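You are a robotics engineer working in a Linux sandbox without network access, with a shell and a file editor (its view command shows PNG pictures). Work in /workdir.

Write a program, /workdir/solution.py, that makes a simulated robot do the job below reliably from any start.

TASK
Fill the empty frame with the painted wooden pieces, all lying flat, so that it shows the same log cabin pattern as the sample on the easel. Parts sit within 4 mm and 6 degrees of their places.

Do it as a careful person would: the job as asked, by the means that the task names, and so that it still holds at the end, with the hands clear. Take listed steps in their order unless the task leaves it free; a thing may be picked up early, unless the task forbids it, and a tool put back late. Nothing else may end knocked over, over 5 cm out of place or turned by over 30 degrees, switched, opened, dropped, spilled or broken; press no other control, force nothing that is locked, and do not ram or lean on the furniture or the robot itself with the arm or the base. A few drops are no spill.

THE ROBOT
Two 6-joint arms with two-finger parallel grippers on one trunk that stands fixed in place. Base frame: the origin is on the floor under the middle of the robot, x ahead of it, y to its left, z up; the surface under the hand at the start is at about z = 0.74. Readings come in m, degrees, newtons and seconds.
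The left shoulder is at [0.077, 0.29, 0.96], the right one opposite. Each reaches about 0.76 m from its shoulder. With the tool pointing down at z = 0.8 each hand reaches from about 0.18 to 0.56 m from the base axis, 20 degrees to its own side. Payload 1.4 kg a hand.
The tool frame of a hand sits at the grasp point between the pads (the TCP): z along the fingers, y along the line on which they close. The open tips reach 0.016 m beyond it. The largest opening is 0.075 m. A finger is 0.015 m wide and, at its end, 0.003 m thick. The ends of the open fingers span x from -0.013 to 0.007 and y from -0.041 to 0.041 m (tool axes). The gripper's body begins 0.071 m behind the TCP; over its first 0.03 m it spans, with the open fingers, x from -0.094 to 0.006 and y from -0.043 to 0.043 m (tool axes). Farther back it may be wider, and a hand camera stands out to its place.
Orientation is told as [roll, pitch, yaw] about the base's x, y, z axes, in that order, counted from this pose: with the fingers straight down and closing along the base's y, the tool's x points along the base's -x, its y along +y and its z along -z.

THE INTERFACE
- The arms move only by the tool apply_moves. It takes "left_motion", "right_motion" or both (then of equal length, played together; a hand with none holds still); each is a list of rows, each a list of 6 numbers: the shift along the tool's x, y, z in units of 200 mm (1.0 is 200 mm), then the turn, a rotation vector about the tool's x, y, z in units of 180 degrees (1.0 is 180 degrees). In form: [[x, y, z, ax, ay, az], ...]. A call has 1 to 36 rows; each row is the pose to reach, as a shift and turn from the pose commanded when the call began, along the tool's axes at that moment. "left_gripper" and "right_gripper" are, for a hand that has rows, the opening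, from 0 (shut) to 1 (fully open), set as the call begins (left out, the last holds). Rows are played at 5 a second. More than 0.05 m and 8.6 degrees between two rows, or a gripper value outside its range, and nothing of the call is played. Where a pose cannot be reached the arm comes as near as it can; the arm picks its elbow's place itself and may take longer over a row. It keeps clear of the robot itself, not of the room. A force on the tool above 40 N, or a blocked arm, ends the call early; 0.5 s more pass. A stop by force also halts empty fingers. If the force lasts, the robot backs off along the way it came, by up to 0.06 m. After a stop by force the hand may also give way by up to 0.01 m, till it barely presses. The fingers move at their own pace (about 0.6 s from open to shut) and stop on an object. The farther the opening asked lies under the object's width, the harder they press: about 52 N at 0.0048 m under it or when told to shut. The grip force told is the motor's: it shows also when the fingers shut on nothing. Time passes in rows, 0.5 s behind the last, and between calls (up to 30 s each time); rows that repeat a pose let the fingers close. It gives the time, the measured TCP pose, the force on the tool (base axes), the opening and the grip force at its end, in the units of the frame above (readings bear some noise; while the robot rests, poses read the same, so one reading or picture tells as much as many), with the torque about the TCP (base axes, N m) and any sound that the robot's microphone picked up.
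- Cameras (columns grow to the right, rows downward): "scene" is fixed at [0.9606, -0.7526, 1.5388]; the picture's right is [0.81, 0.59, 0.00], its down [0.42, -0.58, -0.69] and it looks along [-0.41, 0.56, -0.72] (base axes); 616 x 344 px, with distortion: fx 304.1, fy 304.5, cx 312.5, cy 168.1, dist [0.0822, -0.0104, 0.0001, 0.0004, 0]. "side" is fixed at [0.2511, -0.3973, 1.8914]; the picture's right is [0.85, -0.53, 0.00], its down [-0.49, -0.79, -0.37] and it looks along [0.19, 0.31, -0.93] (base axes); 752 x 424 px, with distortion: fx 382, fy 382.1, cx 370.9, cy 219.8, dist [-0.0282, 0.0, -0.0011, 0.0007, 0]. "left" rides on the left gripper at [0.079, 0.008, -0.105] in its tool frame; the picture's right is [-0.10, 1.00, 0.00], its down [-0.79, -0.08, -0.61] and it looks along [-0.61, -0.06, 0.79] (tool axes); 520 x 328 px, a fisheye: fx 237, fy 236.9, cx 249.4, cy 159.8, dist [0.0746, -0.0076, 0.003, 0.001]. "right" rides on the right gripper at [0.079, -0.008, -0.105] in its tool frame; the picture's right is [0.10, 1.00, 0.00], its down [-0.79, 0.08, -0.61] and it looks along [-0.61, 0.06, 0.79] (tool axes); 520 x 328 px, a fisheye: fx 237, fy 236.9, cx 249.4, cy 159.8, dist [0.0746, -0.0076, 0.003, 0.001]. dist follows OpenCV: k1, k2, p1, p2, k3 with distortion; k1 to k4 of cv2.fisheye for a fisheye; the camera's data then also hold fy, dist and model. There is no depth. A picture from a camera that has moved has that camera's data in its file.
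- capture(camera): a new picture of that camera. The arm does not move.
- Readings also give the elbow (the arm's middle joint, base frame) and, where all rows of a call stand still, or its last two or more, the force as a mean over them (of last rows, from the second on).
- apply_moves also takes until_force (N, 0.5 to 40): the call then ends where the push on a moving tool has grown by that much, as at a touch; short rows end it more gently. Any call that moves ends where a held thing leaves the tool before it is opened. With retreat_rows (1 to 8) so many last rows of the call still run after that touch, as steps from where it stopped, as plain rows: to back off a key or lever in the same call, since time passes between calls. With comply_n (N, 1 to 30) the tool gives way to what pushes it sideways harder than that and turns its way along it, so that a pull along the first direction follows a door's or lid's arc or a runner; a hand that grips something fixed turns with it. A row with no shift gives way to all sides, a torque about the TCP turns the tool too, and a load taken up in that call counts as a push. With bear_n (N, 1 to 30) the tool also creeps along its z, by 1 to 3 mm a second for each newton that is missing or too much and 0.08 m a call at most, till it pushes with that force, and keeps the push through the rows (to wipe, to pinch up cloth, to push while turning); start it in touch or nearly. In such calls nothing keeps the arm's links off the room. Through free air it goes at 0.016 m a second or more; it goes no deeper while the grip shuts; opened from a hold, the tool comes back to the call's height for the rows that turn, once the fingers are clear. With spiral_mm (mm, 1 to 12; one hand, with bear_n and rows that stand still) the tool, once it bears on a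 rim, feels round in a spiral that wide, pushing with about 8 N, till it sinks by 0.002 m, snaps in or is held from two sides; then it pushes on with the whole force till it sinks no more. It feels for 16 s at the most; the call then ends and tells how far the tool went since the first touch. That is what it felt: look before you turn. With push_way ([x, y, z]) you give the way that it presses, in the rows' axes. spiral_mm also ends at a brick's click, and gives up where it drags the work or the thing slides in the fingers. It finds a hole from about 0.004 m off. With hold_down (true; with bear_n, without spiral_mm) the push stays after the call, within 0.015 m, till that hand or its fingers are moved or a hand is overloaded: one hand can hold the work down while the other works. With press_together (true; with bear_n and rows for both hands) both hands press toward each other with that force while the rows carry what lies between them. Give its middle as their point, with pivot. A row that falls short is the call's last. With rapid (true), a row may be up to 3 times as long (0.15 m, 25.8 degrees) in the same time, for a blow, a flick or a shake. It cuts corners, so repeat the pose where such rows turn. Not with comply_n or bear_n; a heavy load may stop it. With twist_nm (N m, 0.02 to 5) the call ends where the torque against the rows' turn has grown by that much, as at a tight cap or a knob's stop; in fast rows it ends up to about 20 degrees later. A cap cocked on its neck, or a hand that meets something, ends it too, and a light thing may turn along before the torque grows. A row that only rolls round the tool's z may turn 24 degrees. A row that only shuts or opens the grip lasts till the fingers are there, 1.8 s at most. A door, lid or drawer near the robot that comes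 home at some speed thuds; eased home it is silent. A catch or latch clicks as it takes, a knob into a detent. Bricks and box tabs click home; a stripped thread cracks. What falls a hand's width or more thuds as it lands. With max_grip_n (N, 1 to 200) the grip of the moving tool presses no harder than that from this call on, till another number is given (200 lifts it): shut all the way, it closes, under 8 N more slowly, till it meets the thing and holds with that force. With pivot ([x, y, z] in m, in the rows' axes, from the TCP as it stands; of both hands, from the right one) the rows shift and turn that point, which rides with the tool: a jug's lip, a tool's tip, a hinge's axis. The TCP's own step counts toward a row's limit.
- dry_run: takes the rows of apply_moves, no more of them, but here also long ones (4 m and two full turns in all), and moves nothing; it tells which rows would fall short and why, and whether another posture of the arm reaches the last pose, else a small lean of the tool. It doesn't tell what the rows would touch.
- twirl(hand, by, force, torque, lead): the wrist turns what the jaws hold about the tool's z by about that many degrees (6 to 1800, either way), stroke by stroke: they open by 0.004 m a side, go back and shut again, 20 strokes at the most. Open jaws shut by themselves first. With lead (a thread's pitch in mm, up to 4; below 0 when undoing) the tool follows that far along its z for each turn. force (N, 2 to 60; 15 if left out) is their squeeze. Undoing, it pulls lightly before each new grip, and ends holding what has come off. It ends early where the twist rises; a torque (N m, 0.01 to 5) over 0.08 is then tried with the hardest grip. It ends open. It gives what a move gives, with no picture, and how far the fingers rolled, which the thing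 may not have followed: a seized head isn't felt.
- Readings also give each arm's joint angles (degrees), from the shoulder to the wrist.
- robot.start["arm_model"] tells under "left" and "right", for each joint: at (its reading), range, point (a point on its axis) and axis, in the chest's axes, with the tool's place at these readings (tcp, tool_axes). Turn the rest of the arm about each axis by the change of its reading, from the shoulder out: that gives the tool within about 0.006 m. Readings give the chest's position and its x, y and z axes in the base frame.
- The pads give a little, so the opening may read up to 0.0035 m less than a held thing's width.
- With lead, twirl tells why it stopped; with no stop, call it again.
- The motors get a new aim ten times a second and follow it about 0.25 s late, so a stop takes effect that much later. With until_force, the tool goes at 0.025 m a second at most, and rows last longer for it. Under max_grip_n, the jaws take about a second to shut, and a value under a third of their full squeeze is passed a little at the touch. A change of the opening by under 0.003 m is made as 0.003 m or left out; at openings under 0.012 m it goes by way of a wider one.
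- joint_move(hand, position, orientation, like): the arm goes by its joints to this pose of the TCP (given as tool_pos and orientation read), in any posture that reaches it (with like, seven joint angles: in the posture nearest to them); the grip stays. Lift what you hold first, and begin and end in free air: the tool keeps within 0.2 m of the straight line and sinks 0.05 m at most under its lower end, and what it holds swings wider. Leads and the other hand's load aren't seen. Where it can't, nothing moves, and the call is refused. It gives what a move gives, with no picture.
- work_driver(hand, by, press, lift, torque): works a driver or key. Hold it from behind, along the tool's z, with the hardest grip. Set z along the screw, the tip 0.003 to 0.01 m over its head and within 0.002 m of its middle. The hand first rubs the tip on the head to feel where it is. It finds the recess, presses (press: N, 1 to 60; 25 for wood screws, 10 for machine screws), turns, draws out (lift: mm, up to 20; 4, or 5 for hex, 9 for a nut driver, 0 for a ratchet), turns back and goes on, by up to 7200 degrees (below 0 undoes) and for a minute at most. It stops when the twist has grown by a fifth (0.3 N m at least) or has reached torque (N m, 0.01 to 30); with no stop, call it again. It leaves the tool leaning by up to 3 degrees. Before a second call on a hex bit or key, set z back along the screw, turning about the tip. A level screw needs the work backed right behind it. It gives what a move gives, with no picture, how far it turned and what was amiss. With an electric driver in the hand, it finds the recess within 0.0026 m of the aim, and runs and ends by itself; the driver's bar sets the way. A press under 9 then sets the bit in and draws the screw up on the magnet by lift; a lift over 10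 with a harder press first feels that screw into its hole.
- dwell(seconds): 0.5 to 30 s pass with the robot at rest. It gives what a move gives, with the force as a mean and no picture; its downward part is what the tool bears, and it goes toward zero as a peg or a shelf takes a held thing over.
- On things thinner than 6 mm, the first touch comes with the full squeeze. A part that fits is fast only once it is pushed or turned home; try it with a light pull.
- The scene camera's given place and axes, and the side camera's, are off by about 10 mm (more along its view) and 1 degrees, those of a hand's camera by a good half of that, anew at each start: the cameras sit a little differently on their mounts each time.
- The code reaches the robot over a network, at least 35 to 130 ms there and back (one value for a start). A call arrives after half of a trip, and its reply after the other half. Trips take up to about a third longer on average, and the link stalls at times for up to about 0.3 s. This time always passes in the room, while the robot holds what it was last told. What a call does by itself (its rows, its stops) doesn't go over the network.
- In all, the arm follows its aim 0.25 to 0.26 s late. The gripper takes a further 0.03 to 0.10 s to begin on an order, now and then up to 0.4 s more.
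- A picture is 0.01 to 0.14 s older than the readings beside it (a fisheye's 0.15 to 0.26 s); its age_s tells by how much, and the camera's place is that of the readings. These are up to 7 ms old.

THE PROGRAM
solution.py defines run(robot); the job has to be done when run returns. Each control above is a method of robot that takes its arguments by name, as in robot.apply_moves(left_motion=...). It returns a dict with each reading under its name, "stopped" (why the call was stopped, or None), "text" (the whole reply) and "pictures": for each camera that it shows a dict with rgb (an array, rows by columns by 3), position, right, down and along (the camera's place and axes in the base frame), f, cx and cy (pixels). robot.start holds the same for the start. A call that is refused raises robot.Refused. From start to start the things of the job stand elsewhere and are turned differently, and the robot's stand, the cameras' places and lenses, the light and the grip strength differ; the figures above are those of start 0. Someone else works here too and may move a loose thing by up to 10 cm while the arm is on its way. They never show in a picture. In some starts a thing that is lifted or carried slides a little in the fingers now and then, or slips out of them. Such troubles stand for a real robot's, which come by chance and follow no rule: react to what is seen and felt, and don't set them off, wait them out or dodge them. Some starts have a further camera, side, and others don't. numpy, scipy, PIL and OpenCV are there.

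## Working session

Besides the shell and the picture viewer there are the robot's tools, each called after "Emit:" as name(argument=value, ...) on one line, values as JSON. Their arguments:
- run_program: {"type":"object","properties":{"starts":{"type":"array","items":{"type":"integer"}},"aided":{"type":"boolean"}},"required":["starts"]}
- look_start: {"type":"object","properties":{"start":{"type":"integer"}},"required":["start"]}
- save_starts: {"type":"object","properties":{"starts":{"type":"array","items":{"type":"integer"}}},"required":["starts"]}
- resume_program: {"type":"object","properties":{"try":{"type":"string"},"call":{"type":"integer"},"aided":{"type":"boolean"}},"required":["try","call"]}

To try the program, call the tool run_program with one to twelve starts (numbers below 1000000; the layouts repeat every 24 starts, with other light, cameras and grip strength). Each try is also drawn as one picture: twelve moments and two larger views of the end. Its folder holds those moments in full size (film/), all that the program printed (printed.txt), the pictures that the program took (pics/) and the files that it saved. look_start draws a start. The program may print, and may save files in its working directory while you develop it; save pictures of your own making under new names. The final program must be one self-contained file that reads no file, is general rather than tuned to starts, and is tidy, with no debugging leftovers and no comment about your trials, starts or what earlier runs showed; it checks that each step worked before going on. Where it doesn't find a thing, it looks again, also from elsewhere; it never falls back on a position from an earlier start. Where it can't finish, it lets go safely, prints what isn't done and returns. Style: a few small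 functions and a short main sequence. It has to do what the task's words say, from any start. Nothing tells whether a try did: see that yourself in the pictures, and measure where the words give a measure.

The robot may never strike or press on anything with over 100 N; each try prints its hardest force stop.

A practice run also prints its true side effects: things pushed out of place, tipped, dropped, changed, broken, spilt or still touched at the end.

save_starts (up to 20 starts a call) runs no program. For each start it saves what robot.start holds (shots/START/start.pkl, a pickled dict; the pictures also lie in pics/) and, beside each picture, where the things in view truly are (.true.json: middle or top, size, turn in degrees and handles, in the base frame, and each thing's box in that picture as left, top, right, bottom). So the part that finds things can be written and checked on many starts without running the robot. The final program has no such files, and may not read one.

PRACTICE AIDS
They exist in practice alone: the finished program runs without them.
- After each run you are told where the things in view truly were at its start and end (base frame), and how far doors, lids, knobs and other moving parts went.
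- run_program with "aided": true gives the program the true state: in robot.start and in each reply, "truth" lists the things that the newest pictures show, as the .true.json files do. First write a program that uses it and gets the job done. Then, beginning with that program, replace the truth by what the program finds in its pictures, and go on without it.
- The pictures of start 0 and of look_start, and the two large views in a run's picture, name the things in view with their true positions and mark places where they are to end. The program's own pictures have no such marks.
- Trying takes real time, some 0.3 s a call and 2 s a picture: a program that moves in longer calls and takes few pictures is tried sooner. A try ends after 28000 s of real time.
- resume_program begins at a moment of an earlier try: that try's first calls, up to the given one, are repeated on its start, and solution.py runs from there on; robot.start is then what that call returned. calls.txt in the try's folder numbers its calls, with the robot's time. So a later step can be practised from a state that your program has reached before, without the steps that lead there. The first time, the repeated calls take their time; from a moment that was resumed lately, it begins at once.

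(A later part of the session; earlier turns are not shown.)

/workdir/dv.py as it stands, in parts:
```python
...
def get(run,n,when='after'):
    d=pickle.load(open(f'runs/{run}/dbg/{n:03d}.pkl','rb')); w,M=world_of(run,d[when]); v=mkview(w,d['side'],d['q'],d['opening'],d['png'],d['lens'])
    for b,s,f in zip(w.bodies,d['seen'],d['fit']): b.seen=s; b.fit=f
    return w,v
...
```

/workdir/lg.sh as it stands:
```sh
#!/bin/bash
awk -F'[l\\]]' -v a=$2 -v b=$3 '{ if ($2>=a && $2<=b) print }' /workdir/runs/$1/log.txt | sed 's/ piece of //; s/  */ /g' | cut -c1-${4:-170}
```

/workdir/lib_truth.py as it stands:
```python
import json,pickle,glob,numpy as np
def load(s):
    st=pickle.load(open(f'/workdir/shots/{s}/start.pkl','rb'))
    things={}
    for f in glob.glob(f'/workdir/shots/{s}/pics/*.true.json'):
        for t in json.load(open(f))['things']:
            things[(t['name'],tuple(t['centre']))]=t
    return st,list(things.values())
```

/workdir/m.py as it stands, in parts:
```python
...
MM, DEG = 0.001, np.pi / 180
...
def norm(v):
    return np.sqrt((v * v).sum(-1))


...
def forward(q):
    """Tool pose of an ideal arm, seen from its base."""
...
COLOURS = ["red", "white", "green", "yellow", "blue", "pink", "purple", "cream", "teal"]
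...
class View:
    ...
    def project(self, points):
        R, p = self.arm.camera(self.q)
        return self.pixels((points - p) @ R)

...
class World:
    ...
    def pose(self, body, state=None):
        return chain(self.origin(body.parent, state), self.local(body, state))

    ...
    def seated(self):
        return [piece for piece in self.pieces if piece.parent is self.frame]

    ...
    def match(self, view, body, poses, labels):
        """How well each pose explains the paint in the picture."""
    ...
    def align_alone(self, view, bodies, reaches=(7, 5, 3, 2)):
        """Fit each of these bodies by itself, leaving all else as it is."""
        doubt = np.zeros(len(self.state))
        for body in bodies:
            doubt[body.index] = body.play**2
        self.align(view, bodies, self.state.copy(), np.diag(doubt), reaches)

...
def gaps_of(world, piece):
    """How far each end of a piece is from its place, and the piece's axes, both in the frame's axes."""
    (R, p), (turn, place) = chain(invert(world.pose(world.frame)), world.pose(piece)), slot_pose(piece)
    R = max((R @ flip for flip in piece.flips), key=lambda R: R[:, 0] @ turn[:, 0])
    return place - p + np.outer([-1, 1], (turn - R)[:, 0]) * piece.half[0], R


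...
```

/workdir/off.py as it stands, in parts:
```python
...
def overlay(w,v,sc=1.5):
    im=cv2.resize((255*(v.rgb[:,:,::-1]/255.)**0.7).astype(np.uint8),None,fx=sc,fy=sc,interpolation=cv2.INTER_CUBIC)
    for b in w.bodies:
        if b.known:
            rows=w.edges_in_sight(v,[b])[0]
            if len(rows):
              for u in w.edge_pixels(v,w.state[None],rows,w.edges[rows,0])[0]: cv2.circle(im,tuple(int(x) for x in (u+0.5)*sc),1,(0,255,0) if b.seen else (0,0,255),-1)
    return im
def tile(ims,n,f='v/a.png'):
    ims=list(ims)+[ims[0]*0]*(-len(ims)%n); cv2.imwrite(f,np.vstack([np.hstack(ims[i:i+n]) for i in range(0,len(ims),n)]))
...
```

View /workdir/v/a.png

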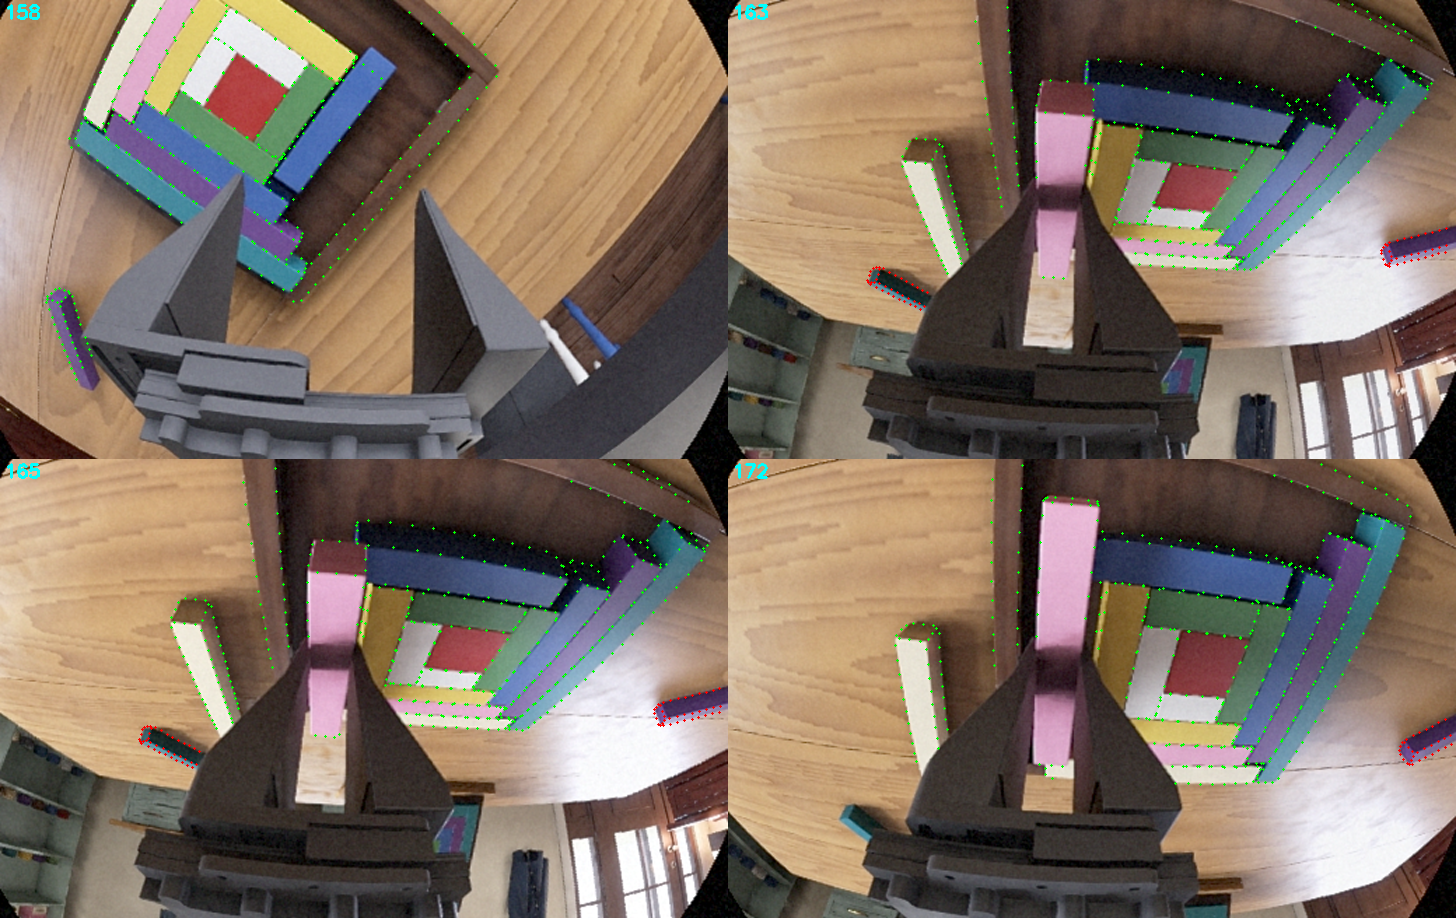

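```bash
cd /workdir && ./lg.sh 026_start0 144 158 140 | grep -v "shut\|glide\|look" ; python - <<'E'
from dv import *
ims=[]
for n in (146,147,148,149,150,151,154,157,158):
    w,v=get('026_start0',n); p=w.pieces[8 if w.pieces[8].colour==4 and abs(w.pieces[8].half[0]-.045)<.001 else 7]
    c=v.project(w.pose(p)[1][None])[0]; sc=2.4
    im=overlay(w,v,sc); im=cv2.copyMakeBorder(im,300,300,300,300,0); x,y=(c*sc+300).astype(int); im=im[y-190:y+190,x-250:x+250].copy(); cv2.putText(im,f'{n} {p.fit:.2f}',(4,18),0,.6,(255,255,0),2); ims.append(im)
tile(ims,3)
E
```

```text
[c491 l145] -> pick True
[c491 l145] seat right blue90 mm short 0
[c501 l148] -> seat None gaps [5.4 1.6 0.4 3.7 1.6 0.9] roll -0.1 fit 0.93
[c501 l148] examine blue90 mm
[c501 l148] inspect blue90 mm
[c503 l149] -> inspect True gaps [ 5.4 2.3 -2. 3.7 2.3 0.3] roll -0.2 fit 0.91
[c503 l149] -> examine None gaps [ 5.4 2.2 -0. 3.6 2.2 -0. ] roll -0.0 fit 0.91
[c503 l149] push blue90 mm right in lean 0 [12.2 -0. 0. ]
[c506 l150] -> push None gaps [ 4.5 0.5 -0. 3.4 0.5 -0. ] roll 0.0 fit 0.48
[c506 l150] examine blue90 mm
[c506 l150] inspect blue90 mm
[c508 l151] -> inspect True gaps [ 4.9 18.6 -0. 3.8 18.6 -0. ] roll 0.0 fit 0.83
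[c508 l151] -> examine None gaps [ 4.9 18.6 -0. 3.8 18.6 -0. ] roll 0.0 fit 0.83
[c508 l151] push blue90 mm right in lean 0 [12.5 0. -0. ]
[c517 l154] -> push None gaps [ 2.4 18.6 0.6 2.1 18.6 0.6] roll 0.3 fit 0.89
[c517 l154] push blue90 mm right in lean 0 [ 0. 27.4 -0. ]
[c526 l157] -> push None gaps [ 1.7 -1. -3.7 2. -0.9 0.8] roll -0.6 fit 0.72
[c526 l157] examine blue90 mm
[c526 l157] inspect blue90 mm
[c528 l158] -> inspect True gaps [ 1.7 -1.8 -2.3 1.9 -1.7 1.4] roll -0.5 fit 0.71
[c528 l158] -> examine None gaps [ 1.7 -2.2 -0. 1.8 -2.2 0. ] roll -0.0 fit 0.71
[c528 l158] -> lay True gaps [ 1.7 -2.2 -0. 1.8 -2.2 0. ] roll -0.0 fit 0.71
[c528 l158] lay pink126 mm
[c528 l158] pick right pink126 mm tilt -20 roll 0 along 22
```

View /workdir/v/a.png

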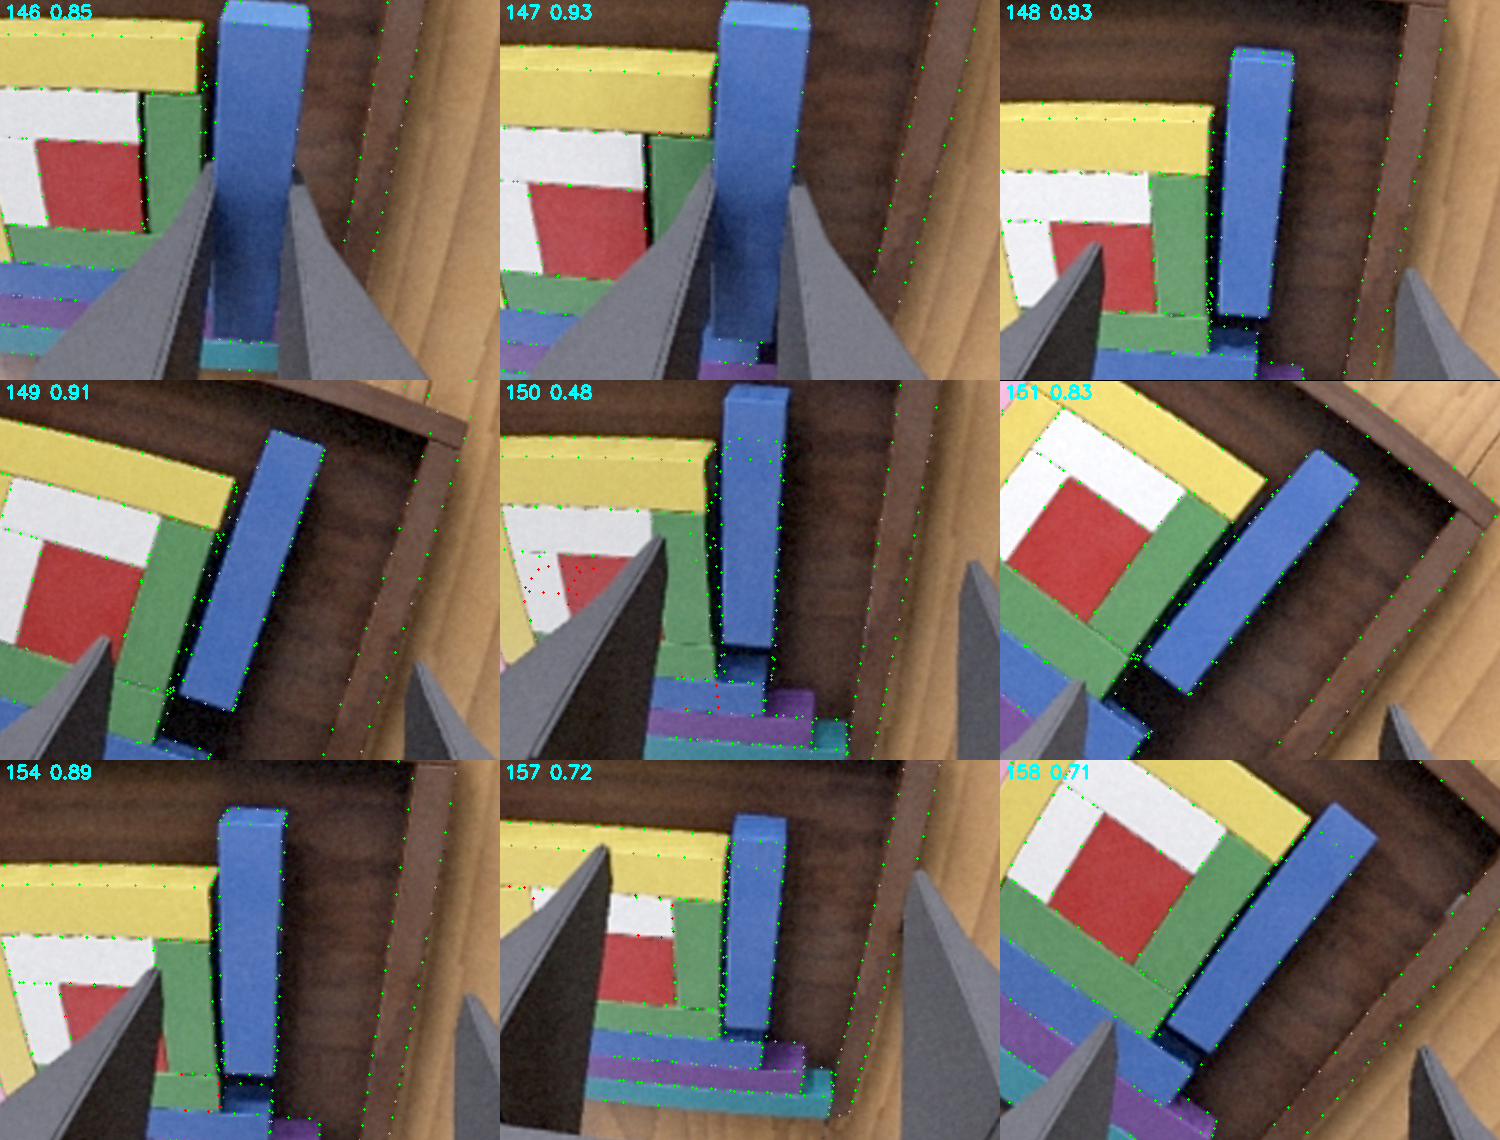

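```bash
cd /workdir && ./lg.sh 026_start0 144 152 170 | grep "look\|glide"; python - <<'E'
from dv import *
for n in (145,146,147,148,149,150,151,154,157,158):
    w,v=get('026_start0',n)
    print(n,w.state[w.frame.index]/MM,' '.join('%s%.0f:%.0f,%.0f/%.1f'%(COLOURS[p.colour][:2],2*p.half[0]/MM,*(gaps_of(w,p)[0].mean(0)[:2]/MM),p.fit) for p in w.seated()))
E
```

```text
[c487 l144] look r 0.25s frame 1 0.72 [ 470.9 -175.6] -4.2
[c488 l144] glide [ 2.3 1.5 -17.2] miss [-0.8 0. -0.8] [-0.1 0.1 -0. ] dq [0.07, 0.14, -0.03, 0.07, -0.02, 0.09] 
[c490 l144] glide [ 0. 0. 50.] miss [-0.3 -1.3 -2.6] [-0.4 0.2 -0. ] dq [-0.05, 0.4, -0.02, 0.05, 0.1, -0.05] 
[c491 l145] look r 0.26s frame 1 0.76 [ 470.9 -175.5] -4.2 held 1 0.93 [ 0.8 0.1 -16.5] [ 0. 1.1 180. ]
[c493 l146] look r 0.38s frame 1 0.60 [ 472.8 -176.6] -4.2 held 1 0.85 [ 0.8 0.1 -16.1] [ -0. 0.6 179.9]
[c494 l146] glide [ 4.3 -2.7 -27.7] miss [1.1 0.1 0.9] [-0. 0.2 -0.1] dq [-0.08, 0.28, -0.73, 0.66, -0.06, -0.02] 
[c495 l147] look r 0.24s frame 1 0.68 [ 472.8 -176.5] -4.2 held 1 0.93 [ 0.7 0.1 -16.1] [ -0.1 0.2 179.9]
[c496 l147] glide [ -1.6 -0.3 -15.7] miss [0.9 0.5 0.1] [-0.1 0.1 0. ] dq [0.03, 0.26, -0.5, 0.35, 0.01, -0.01] 
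[c497 l147] glide [ 7.2 6.4 -0.1] miss [-5. -2.2 -1.2] [-0.4 0.8 -0.3] dq [0.01, -0.1, 0.61, 0.39, 0.04, 0.28] 
[c499 l147] glide [ 0. 0. 18.] miss [ 0.4 -0.4 -0.2] [ 0. -0.1 -0.1] dq [-0.06, -0.01, 0.05, -0.14, 0.04, 0.03] 
[c500 l147] glide [ 0. 0. 30.] miss [-0.6 -0.6 -1.2] [ 0. -0.1 0. ] dq [-0.03, -0.14, 0.53, -0.48, 0.04, -0.03] 
[c501 l148] look r 0.24s frame 1 0.68 [ 474.4 -176.4] -3.6
[c503 l149] look r 0.27s frame 1 0.54 [ 473.5 -176.7] -3.6
[c505 l150] look r 0.46s frame 1 0.87 [ 475.6 -161.9] -3.7
[c506 l150] glide [0. 0. 5.] miss [-0.3 -0.5 0.6] [-0.1 -0. -0.1] dq [-0.01, -0.1, 0.03, 0.11, 0.1, 0.08] 
[c508 l151] look r 0.46s frame 1 0.76 [ 476.2 -162. ] -3.8
[c510 l152] look r 0.22s frame 1 0.83 [ 476.2 -162.1] -3.8
[c511 l152] glide [ 1.1 -0.7 -31.7] miss [ 1.1 0.2 -0.3] [ 0.2 -0.1 -0.1] dq [-0.11, 0.1, -0.13, -0.14, -0.14, -0.02] 
145 [ 470.94 -175.49  747.22   -0.83   -0.38  -73.18] re36:-1,-17/0.9 wh36:-1,-17/0.8 wh54:-0,-17/0.9 gr54:1,-16/0.6 gr72:-0,-17/0.7 ye72:-0,-7/0.8 ye90:-0,-17/0.7 bl108:1,-17/0.8 pi108:-1,0/0.6 pu144:3,-17/0.8 cr144:-1,2/0.7 te180:1,-17/0.9
146 [ 472.77 -176.56  747.16   -1.44   -1.27  -73.93] re36:-1,-17/0.9 wh36:-1,-17/0.9 wh54:-0,-17/0.9 gr54:1,-16/0.8 gr72:-0,-17/0.8 ye72:-0,-17/0.9 ye90:-0,-17/0.8 bl108:0,-16/0.8 pi108:-1,-16/0.9 pu144:3,-16/0.7 cr144:-1,-15/0.9 te180:1,-17/0.7
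147 [ 472.84 -176.5   747.12   -1.23   -1.01  -73.22] re36:-1,-17/0.9 wh36:-1,-17/0.9 wh54:-0,-17/0.8 gr54:1,-16/0.4 gr72:-0,-17/0.8 ye72:-0,-17/0.9 ye90:-0,-17/0.8 bl108:0,-16/0.8 pi108:-1,-16/0.7 pu144:3,-16/0.7 cr144:-1,-14/0.8 te180:1,-17/0.6
148 [ 474.42 -176.39  747.15   -1.25   -0.54  -63.47] re36:-1,-17/0.7 wh36:-1,-17/0.7 wh54:-1,-17/0.9 gr54:-1,-16/0.7 gr72:-0,-17/0.7 ye72:-0,-17/0.8 ye90:-1,-17/0.9 bl90:5,2/0.9 bl108:1,-16/0.7 pi108:-2,-16/0.8 pu144:3,-16/0.8 cr144:-1,-14/0.9 te180:1,-17/0.8
149 [ 473.45 -176.68  747.15   -1.81   -0.29  -62.83] re36:-1,-17/0.9 wh36:-1,-17/0.9 wh54:-1,-17/0.9 gr54:-1,-16/0.6 gr72:-0,-17/0.7 ye72:-0,-17/0.9 ye90:-1,-17/0.6 bl90:5,2/0.9 bl108:0,-17/0.8 pi108:-1,-16/0.9 pu144:3,-17/0.9 cr144:-1,-14/0.9 te180:0,-17/0.8
150 [ 475.64 -161.95  747.15   -1.2     0.69  -63.73] re36:-1,-17/0.0 wh36:-0,-17/0.4 wh54:-1,-0/0.9 gr54:-1,-18/0.5 gr72:-0,-17/0.3 ye72:-0,-18/0.4 ye90:-0,-1/0.8 bl90:4,1/0.5 bl108:0,0/0.8 pi108:-1,1/0.8 pu144:3,-17/0.8 cr144:-1,2/0.8 te180:0,-0/0.8
151 [ 476.16 -161.99  747.24   -0.98    0.15  -65.76] re36:-1,-1/0.8 wh36:-1,-1/0.9 wh54:-1,-1/0.9 gr54:-1,-0/0.7 gr72:-0,-1/0.7 ye72:-0,-1/0.8 ye90:4,-1/0.7 bl90:4,19/0.8 bl108:0,-1/0.6 pi108:-1,0/0.9 pu144:3,-1/0.8 cr144:-1,2/0.9 te180:0,-0/0.8
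154 [ 475.45 -160.77  747.22   -1.49    1.35  -60.72] re36:-1,-1/0.7 wh36:-1,-1/0.7 wh54:-1,-1/0.8 gr54:-1,-0/0.9 gr72:-1,-1/0.7 ye72:-0,-1/0.7 ye90:-0,-1/0.9 bl90:2,19/0.9 bl108:0,-1/0.8 pi108:-2,1/0.8 pu144:3,-0/0.8 cr144:-1,2/0.8 te180:0,-0/0.8
157 [ 475.21 -161.88  747.11   -1.77    1.29  -66.44] re36:-1,-1/0.8 wh36:-1,-1/0.0 wh54:-1,-1/0.8 gr54:-1,-0/0.8 gr72:-1,-1/0.8 ye72:-0,-1/0.7 ye90:-1,-1/0.9 bl90:2,-1/0.7 bl108:0,-1/0.9 pi108:-2,-0/0.8 pu144:3,-1/0.8 cr144:-1,2/0.9 te180:1,-0/0.8
158 [ 475.65 -161.89  747.13   -1.84    1.13  -67.14] re36:-1,-1/0.9 wh36:-1,-1/0.9 wh54:-1,-1/0.8 gr54:-1,-0/0.8 gr72:-1,-1/0.9 ye72:-0,-1/0.9 ye90:-1,-1/0.9 bl90:2,-2/0.7 bl108:0,-1/0.7 pi108:-1,0/0.8 pu144:3,-1/0.8 cr144:-1,2/0.8 te180:0,-0/0.9
```

```bash
cd /workdir && cp -r src src_bak_ctx6 && ./lg.sh 026_start0 156 156 170 | head -4; grep -h "look" runs/026_start0/log.txt | awk '{print $2,$7,$8,$9,$10,$11,$12,$13}' | sed 's/[][]//g; s/held//' | head -215 | awk '{k=int($4/3)" "int($5/3); if(k!=p) printf "%s | ", $0; p=k}'; echo; for r in 026_start1 026_start4 026_start6 026_start21; do echo $r; grep -h "  look" runs/$r/log.txt | sed 's/[][]/ /g' | head -220 | awk '{if(($9-x)^2+($10-y)^2>9) printf "%s %s %s %s %s %s | ", $2,$7,$8,$9,$10,$11; x=$9;y=$10}'; echo; done
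```

```text
[c521 l156] look r 0.18s frame 1 0.85 [ 475. -161.8] -3.7
[c522 l156] shut [0.0749, 0.0]
[c522 l156] glide [ 0.3 -0.4 -19.2] miss [0.1 0.9 0.2] [ 0.2 -0.1 -0.1] dq [0.06, -0.09, 0.06, -0.12, -0.16, 0.11] 
[c523 l156] glide [ 1.6 26.4 -0.3] miss [-0.8 -5. 2.5] [-1. -0.1 -0.2] dq [-0.25, -0.43, 0.32, 0.35, 0.96, -0.05] 
l1 1 0.86  467.7 -163.8 -3.0  | l11 1 0.88  469.5 -164.2 -3.7  | l81 1 0.79  470.7 -161.7 -4.2  | l83 1 0.78  470.2 -162.  -4.2 | l96 1 0.85  471.5 -164.3 -4.3  | l114 1 0.79  470.9 -160.1 -4.7  | l116 1 0.77  471. -160.3 -4.6  | l118 1 0.79  471.5 -162.9 -4.8  | l129 1 0.71  473.1 -161.  -4.1 | l136 1 0.83  473.4 -162.1 -4.6  | l141 1 0.77  469.6 -161.9 -4.3  | l142 1 0.61  470.1 -175.5 -4.2  | l146 1 0.60  472.8 -176.6 -4.2  | l148 1 0.68  474.4 -176.4 -3.6  | l149 1 0.54  473.5 -176.7 -3.6  | l150 1 0.87  475.6 -161.9 -3.7  | l151 1 0.76  476.2 -162.  -3.8 | l153 1 0.65  476.4 -161.9 -3.8  | l173 1 0.70  475.8 -162.6 -4.0  | l180 1 0.89  475.3 -161.3 -4.0  | l202 1 0.90  475.9 -163.  -4.0 | 
026_start1
l1 0 0.00 559. -154.3 9.6 | l34 1 0.47 558.9 -157.6 9.2 | l35 1 0.81 559.3 -154.3 9.7 | l91 1 0.72 559.5 -169.7 10.3 | l92 1 0.66 556.8 -153. 10.3 | l95 1 0.74 557.7 -159.7 10.3 | l101 1 0.89 557. -154.3 10.2 | l111 1 0.54 575.2 -160.6 10.0 | l112 1 0.81 563.4 -154.2 10.1 | l144 1 0.58 551.3 -153.8 10.3 | l145 1 0.75 557.4 -153.5 10.3 | l153 1 0.77 548.6 -156.6 10.1 | l154 1 0.80 557.3 -154.5 10.1 | l176 1 0.66 566.9 -153.8 9.9 | l177 1 0.71 558.5 -151.7 10.3 | l205 1 0.93 547.7 -125.4 13.4 | 
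026_start4
l1 1 0.76 489. -148.3 1.5 | l35 1 0.88 489.2 -145.2 0.6 | l115 1 0.89 493.3 -144.9 0.7 | 
026_start6
l1 1 0.56 540.2 -62. -0.0 | l45 1 0.38 540.7 -72.1 -0.1 | l46 1 0.69 540.5 -61.6 -0.1 | l68 1 0.53 540.6 -51.3 0.0 | l70 1 0.76 540. -61.4 -0.1 | 
026_start21
l1 1 0.76 394.2 -74.3 -2.5 | l154 1 0.75 398.1 -76.9 -2.9 | 
```

```bash
cd /workdir && python - <<'E'
from dv import *
ims=[]
for run,n in [('026_start0',142),('026_start1',91),('026_start1',95),('026_start1',111),('026_start1',144),('026_start1',153),('026_start1',176),('026_start6',45),('026_start6',68)]:
    w,v=get(run,n,'before'); w.align_alone(v,[w.frame]); a=(w.frame.fit,w.frame.shown); s=w.state[w.frame.index]
    im=overlay(w,v,1.0); cv2.putText(im,f'{run[4:]} {n}',(4,18),0,.6,(255,255,0),2); ims.append(im)
    w,v=get(run,n); w.align_alone(v,[w.frame],(3,2)); print(run,n,'%.2f %.0f'%a,'-> %.2f %.0f'%(w.frame.fit,w.frame.shown),(w.state[w.frame.index]-s)[:2]/MM)
tile(ims,3)
E
```

```text
026_start0 142 0.59 20 -> 0.65 14 [-1.25 -9.33]
026_start1 91 0.52 24 -> 0.73 32 [  0.84 -11.92]
026_start1 95 0.73 9 -> 0.69 8 [ 0.43 -3.68]
026_start1 111 0.26 26 -> 0.58 27 [20.68 -7.7 ]
026_start1 144 0.50 26 -> 0.55 27 [-4.24 -2.28]
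026_start1 153 0.59 24 -> 0.76 17 [-9.84 -0.95]
026_start1 176 0.44 26 -> 0.65 25 [10.36  2.68]
026_start6 45 0.48 28 -> 0.47 23 [ -0.11 -11.37]
026_start6 68 0.35 20 -> 0.56 21 [ 0.38 12.16]
```

View /workdir/v/a.png

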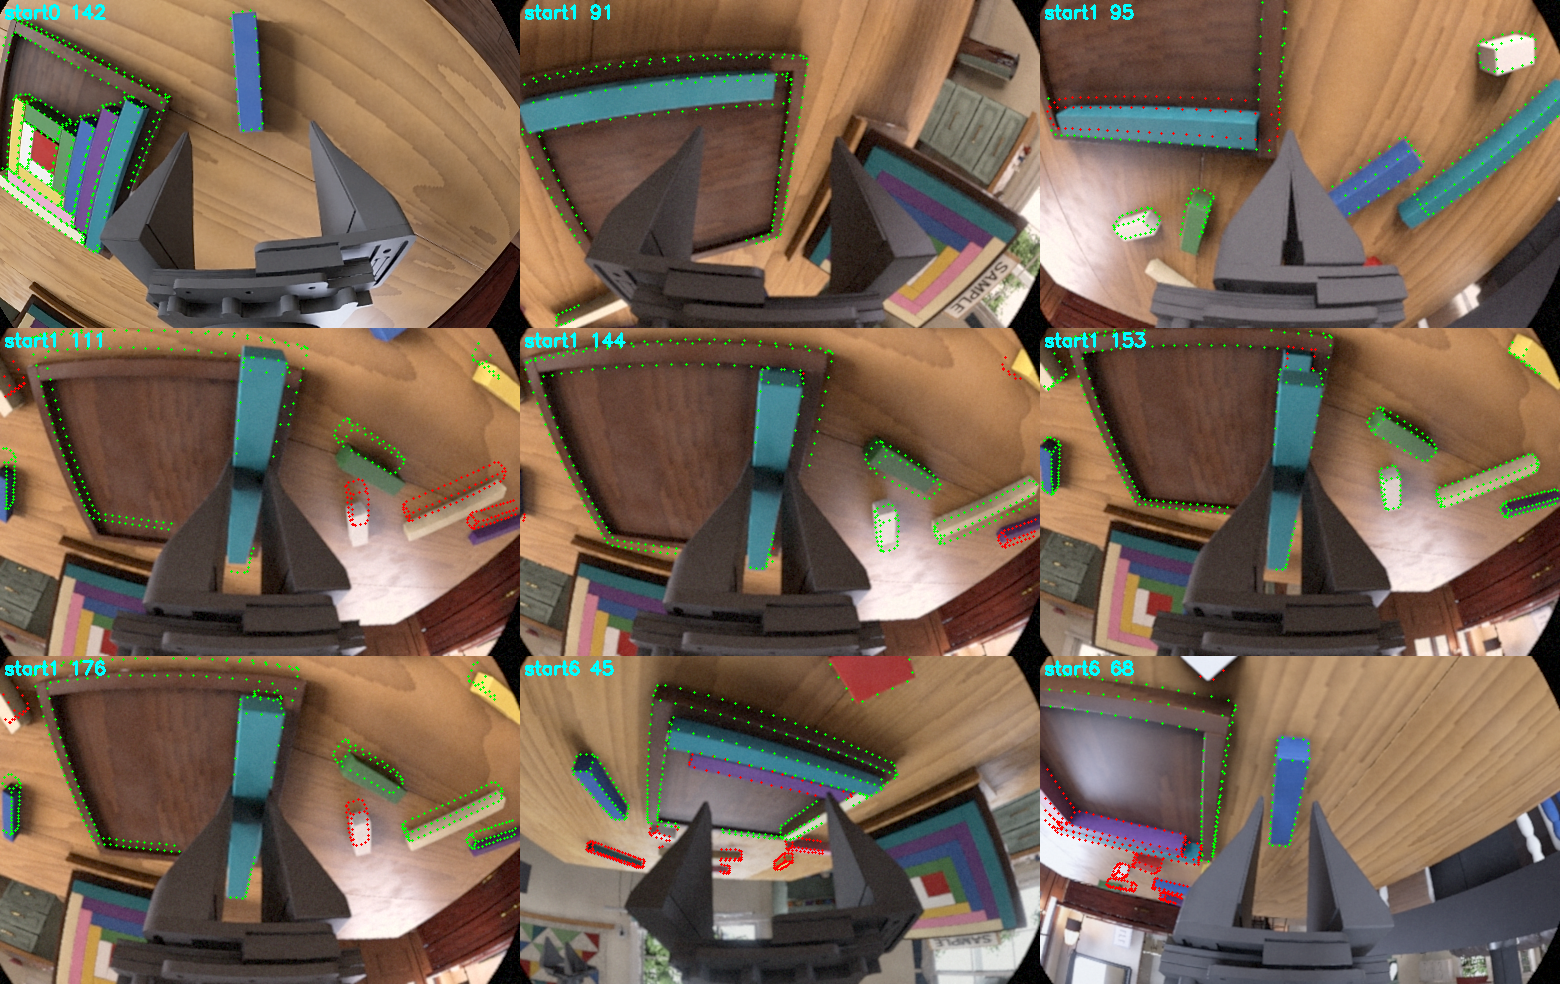

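```bash
cd /workdir && ./lg.sh 026_start1 109 112 175 | grep -v "shut\|inspect"; ./lg.sh 026_start1 175 177 175 | grep -v "shut\|inspect"; python - <<'E'
from dv import *
for n in (26,27,110,111,112,143,144,145,146,154,155,175,176,177):
    w,v=get('026_start1',n); a=v.arm
    print(n,'pic q',v.q/DEG,'pic-read',(v.q-a.q)/DEG,'aim-read',(a.aim-a.q)/DEG)
print(a.error[:6]/DEG)
E
```

```text
[c336 l109] look r 0.07s frame 0 0.00 [ 556.9 -154. ] 10.3
[c337 l109] glide [ 0.5 -1.6 -17.2] miss [ 0.7 -1.1 -0.9] [-0.2 0.2 -0.3] dq [-0.24, 0.36, -0.2, 0.11, 0.08, 0.0] 
[c339 l109] glide [ 0. 0. 50.] miss [ 1.8 -0.4 1.6] [ 0.1 -0.2 -0. ] dq [-0.28, -0.23, -0.18, 0.16, 0.03, -0.24] 
[c340 l110] look r 0.19s frame 1 0.75 [ 557. -154.1] 10.3 held 1 0.83 [ 25.7 0. -20.3] [-0. 9.8 -0. ]
[c340 l110] -> pick True
[c340 l110] seat right teal180 mm short 0
[c342 l111] look r 0.33s frame 1 0.54 [ 575.2 -160.6] 10.0 held 1 0.55 [ 18.9 -0.2 -20.7] [-0.2 12.5 -0.1]
[c343 l111] glide [ 31.8 -3.6 -31.5] miss [-9.5 -4.6 -3.5] [-0. 0.1 0.2] dq [-0.03, 0.67, -0.94, 0.41, -0.06, -0.27] 
[c344 l112] look r 0.27s frame 1 0.81 [ 563.4 -154.2] 10.1 held 0 0.28 [ 18.9 -0.2 -20.7] [-0.2 12.5 -0.1]
[c345 l112] glide [ -2. 10.8 -10.7] miss [ 4.3 -3.8 6.5] [ 0.3 -0.7 -0.3] dq [-0.58, 0.21, -1.95, 0.97, -0.02, -0.24] 
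[c346 l112] glide [-4.3 3.8 -6.5] miss [ 3.9 -3.7 6.6] [ 0. -0.9 -0.4] dq [-0.45, -0.17, -1.21, 0.59, 0.32, -0.12] 
[c347 l112] glide [-3.9 3.7 -6.6] miss [ 2.7 -0.6 6.7] [ 0.1 -0.8 -0.1] dq [-0.12, -0.03, -1.53, 0.75, 0.23, -0.08] 
[c348 l112] glide [ 0. 0. 40.] miss [-7.1 -6. -4.6] [-0.3 0.5 -0.1] dq [-0.24, 1.08, -1.51, 0.96, 0.06, -0.11] 
[c348 l112] -> seat None
[c348 l112] rest right teal180 mm
[c547 l175] look r 0.13s frame 1 0.82 [ 557.6 -155.6] 10.0 held 1 0.85 [ 35.9 -0.1 -20.9] [-0. 9.8 -0.1]
[c547 l175] -> pick True
[c547 l175] seat right teal180 mm short 0
[c549 l176] look r 0.38s frame 1 0.66 [ 566.9 -153.8] 9.9 held 1 0.86 [ 34.9 -0.2 -20.4] [-0. 9.4 -0.1]
[c550 l176] glide [ 10.3 3.2 -37.1] miss [-3.1 -1.4 0.9] [ 0.3 -0.9 -0.2] dq [0.02, -1.01, 1.49, -1.44, 0.11, 0.2] 
[c551 l177] look r 0.28s frame 1 0.71 [ 558.5 -151.7] 10.3 held 1 0.76 [ 35.2 -0.2 -20.3] [-0.1 9.4 -0.1]
[c552 l177] glide [ -6. 5.2 -14.5] miss [ 4.3 -0.6 4.9] [ 0.5 -1.1 -0.5] dq [-0.28, -1.18, 1.13, -1.18, 0.05, 0.26] 
[c553 l177] glide [-4.3 0.6 -4.9] miss [3.8 1.1 5.6] [ 0.3 -1.2 -0.1] dq [-0.01, -0.86, 0.33, -0.67, 0.21, 0.04] 
[c554 l177] glide [-3.8 -1.1 -5.6] miss [3.7 1.7 5.8] [ 0.7 -0.9 -0.1] dq [-0.1, -0.52, -0.36, -0.21, -0.22, 0.06] 
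[c555 l177] glide [ 0. 0. 40.] miss [-3.4 -4.1 -2.9] [-0.2 0.2 -0.2] dq [-0.2, 0.07, 0.32, -0.15, 0.15, 0.01] 
[c555 l177] -> seat None
[c555 l177] seat right teal180 mm short 0
26 pic q [27.27 53.12 57.94 49.47  2.96 12.48] pic-read [ 0.12 -0.03 -0.02  0.12 -0.   -0.  ] aim-read [ 0.18  0.71 -0.83  0.57  0.45  0.36]
27 pic q [27.47 56.5  59.98 45.63  3.25 12.94] pic-read [-0.    0.06 -0.15  0.15 -0.01 -0.05] aim-read [ 0.28  0.52  0.31 -0.29  0.6   0.34]
110 pic q [ 40.73   8.44 133.4   24.81  -4.78 -24.36] pic-read [-0.02  0.03 -0.07  0.05 -0.05 -0.04] aim-read [-0.   -0.77 -0.49  0.12 -0.15 -0.2 ]
111 pic q [26.51 67.68 33.24 70.63 -0.25 11.46] pic-read [-0.04  0.23  0.66  0.19 -0.06 -0.04] aim-read [-0.1   1.12 -1.41  1.02  0.39  0.61]
112 pic q [25.01 73.32 28.88 66.12  0.58 10.46] pic-read [-0.03  0.76 -1.37  0.41 -0.05 -0.07] aim-read [-0.29  0.1   0.83 -0.85  0.6  -0.23]
143 pic q [26.66 66.67 32.56 71.78 -0.42 11.78] pic-read [-0.02  0.12 -1.53  0.36 -0.04 -0.  ] aim-read [-0.25  1.24 -2.72  0.89  0.37 -0.03]
144 pic q [26.51 69.04 36.27 66.38 -0.04 11.62] pic-read [-0.04  0.03 -0.05 -0.01 -0.02 -0.01] aim-read [-0.34  0.69 -0.53 -0.01  0.42 -0.25]
145 pic q [26.79 66.61 32.79 72.71 -0.18 11.94] pic-read [ 0.02  0.14 -0.28  0.15 -0.02 -0.02] aim-read [ 0.02  0.44 -0.49 -0.05 -0.09 -0.03]
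146 pic q [26.38 71.28 31.52 70.44 -1.06 11.47] pic-read [-0.01  0.32 -0.58  0.34 -0.01 -0.05] aim-read [-0.33  1.19 -0.88  0.36 -0.51 -0.48]
154 pic q [26.9  63.63 39.23 68.57  0.02 12.08] pic-read [ 0.    0.18 -1.04  0.26  0.04 -0.01] aim-read [-0.4   0.81 -1.6   0.6  -0.38  0.22]
155 pic q [26.37 68.79 37.01 65.57 -0.64 12.09] pic-read [-0.01 -0.04  0.08 -0.05 -0.04  0.03] aim-read [-0.43  0.79  0.32 -0.33 -0.59  0.34]
175 pic q [ 13.33  23.65 113.78  36.7  -10.45 -80.8 ] pic-read [ 0.09  0.12 -0.21  0.18  0.08  0.09] aim-read [-0.05 -0.77 -0.85  0.75 -0.   -0.23]
176 pic q [26.07 66.72 33.2  70.88 -0.4  11.57] pic-read [ 0.   -0.08  0.04  0.11  0.04  0.04] aim-read [ 0.38  1.45 -1.6   0.68  0.69  0.46]
177 pic q [26.21 71.23 32.64 66.95  0.44 12.06] pic-read [ 0.01  0.25 -0.45  0.23 -0.01  0.01] aim-read [ 0.27  2.01 -1.71  1.26  0.45  0.29]
[-1.03  1.09 -0.81  4.44  0.44  3.08]
```

```bash
cd /workdir && cat > t17.py <<'E'
from off import *
import re
rows=[]
for run in sorted(glob.glob('runs/026_*')):
    last=None; prev=''; kinds={}
    for l in open(run+'/log.txt'):
        m=re.match(r'\[c(\d+) l(\d+)\] (.*)',l)
        if not m: continue
        if m[3].startswith('  look'): kinds[int(m[2])]='glide' in prev and int(m[1])-pc==1
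        if 'glide' in m[3] or 'look' in m[3]: prev=m[3]; pc=int(m[1])
    for n,k in kinds.items():
        if n>260: break
        d=pickle.load(open(f'{run}/dbg/{n:03d}.pkl','rb')); q=d['before']['arms'][d['side']=='left'][0]
        rows.append((k,q[2]/DEG,norm(forward(q)[1]-forward(d['q'])[1])/MM))
R=np.array(rows,float)
for lo,hi in zip([25,36,42,48,56,70,90,120],[36,42,48,56,70,90,120,160]):
    print(lo,hi,end=' ')
    for k in (0,1):
        r=R[(R[:,0]==k)&(R[:,1]>=lo)&(R[:,1]<hi),2]
        if len(r): print(['swing','glide'][k],len(r),np.percentile(r,[50,75,90,100]),end=' | ')
    print()
E
python t17.py
```

```text
25 36 swing 30 [0.72 1.58 2.63 7.  ] | glide 29 [0.43 0.53 1.17 1.93] | 
36 42 swing 26 [0.78 1.1  2.4  4.09] | glide 29 [0.46 0.63 0.89 1.31] | 
42 48 swing 45 [0.52 0.79 1.16 2.98] | glide 55 [0.57 0.76 1.02 1.41] | 
48 56 swing 68 [0.59 0.89 1.09 1.74] | glide 73 [0.54 0.68 0.91 1.2 ] | 
56 70 swing 149 [0.85 1.06 1.26 2.54] | glide 107 [0.48 0.68 0.89 1.48] | 
70 90 swing 135 [0.64 0.92 1.21 1.82] | glide 103 [0.51 0.69 0.92 1.41] | 
90 120 swing 167 [0.61 0.91 1.14 2.53] | glide 118 [0.5  0.79 0.94 1.32] | 
120 160 swing 108 [0.97 1.17 1.26 1.86] | glide 25 [0.59 0.93 1.2  1.29] | 
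```

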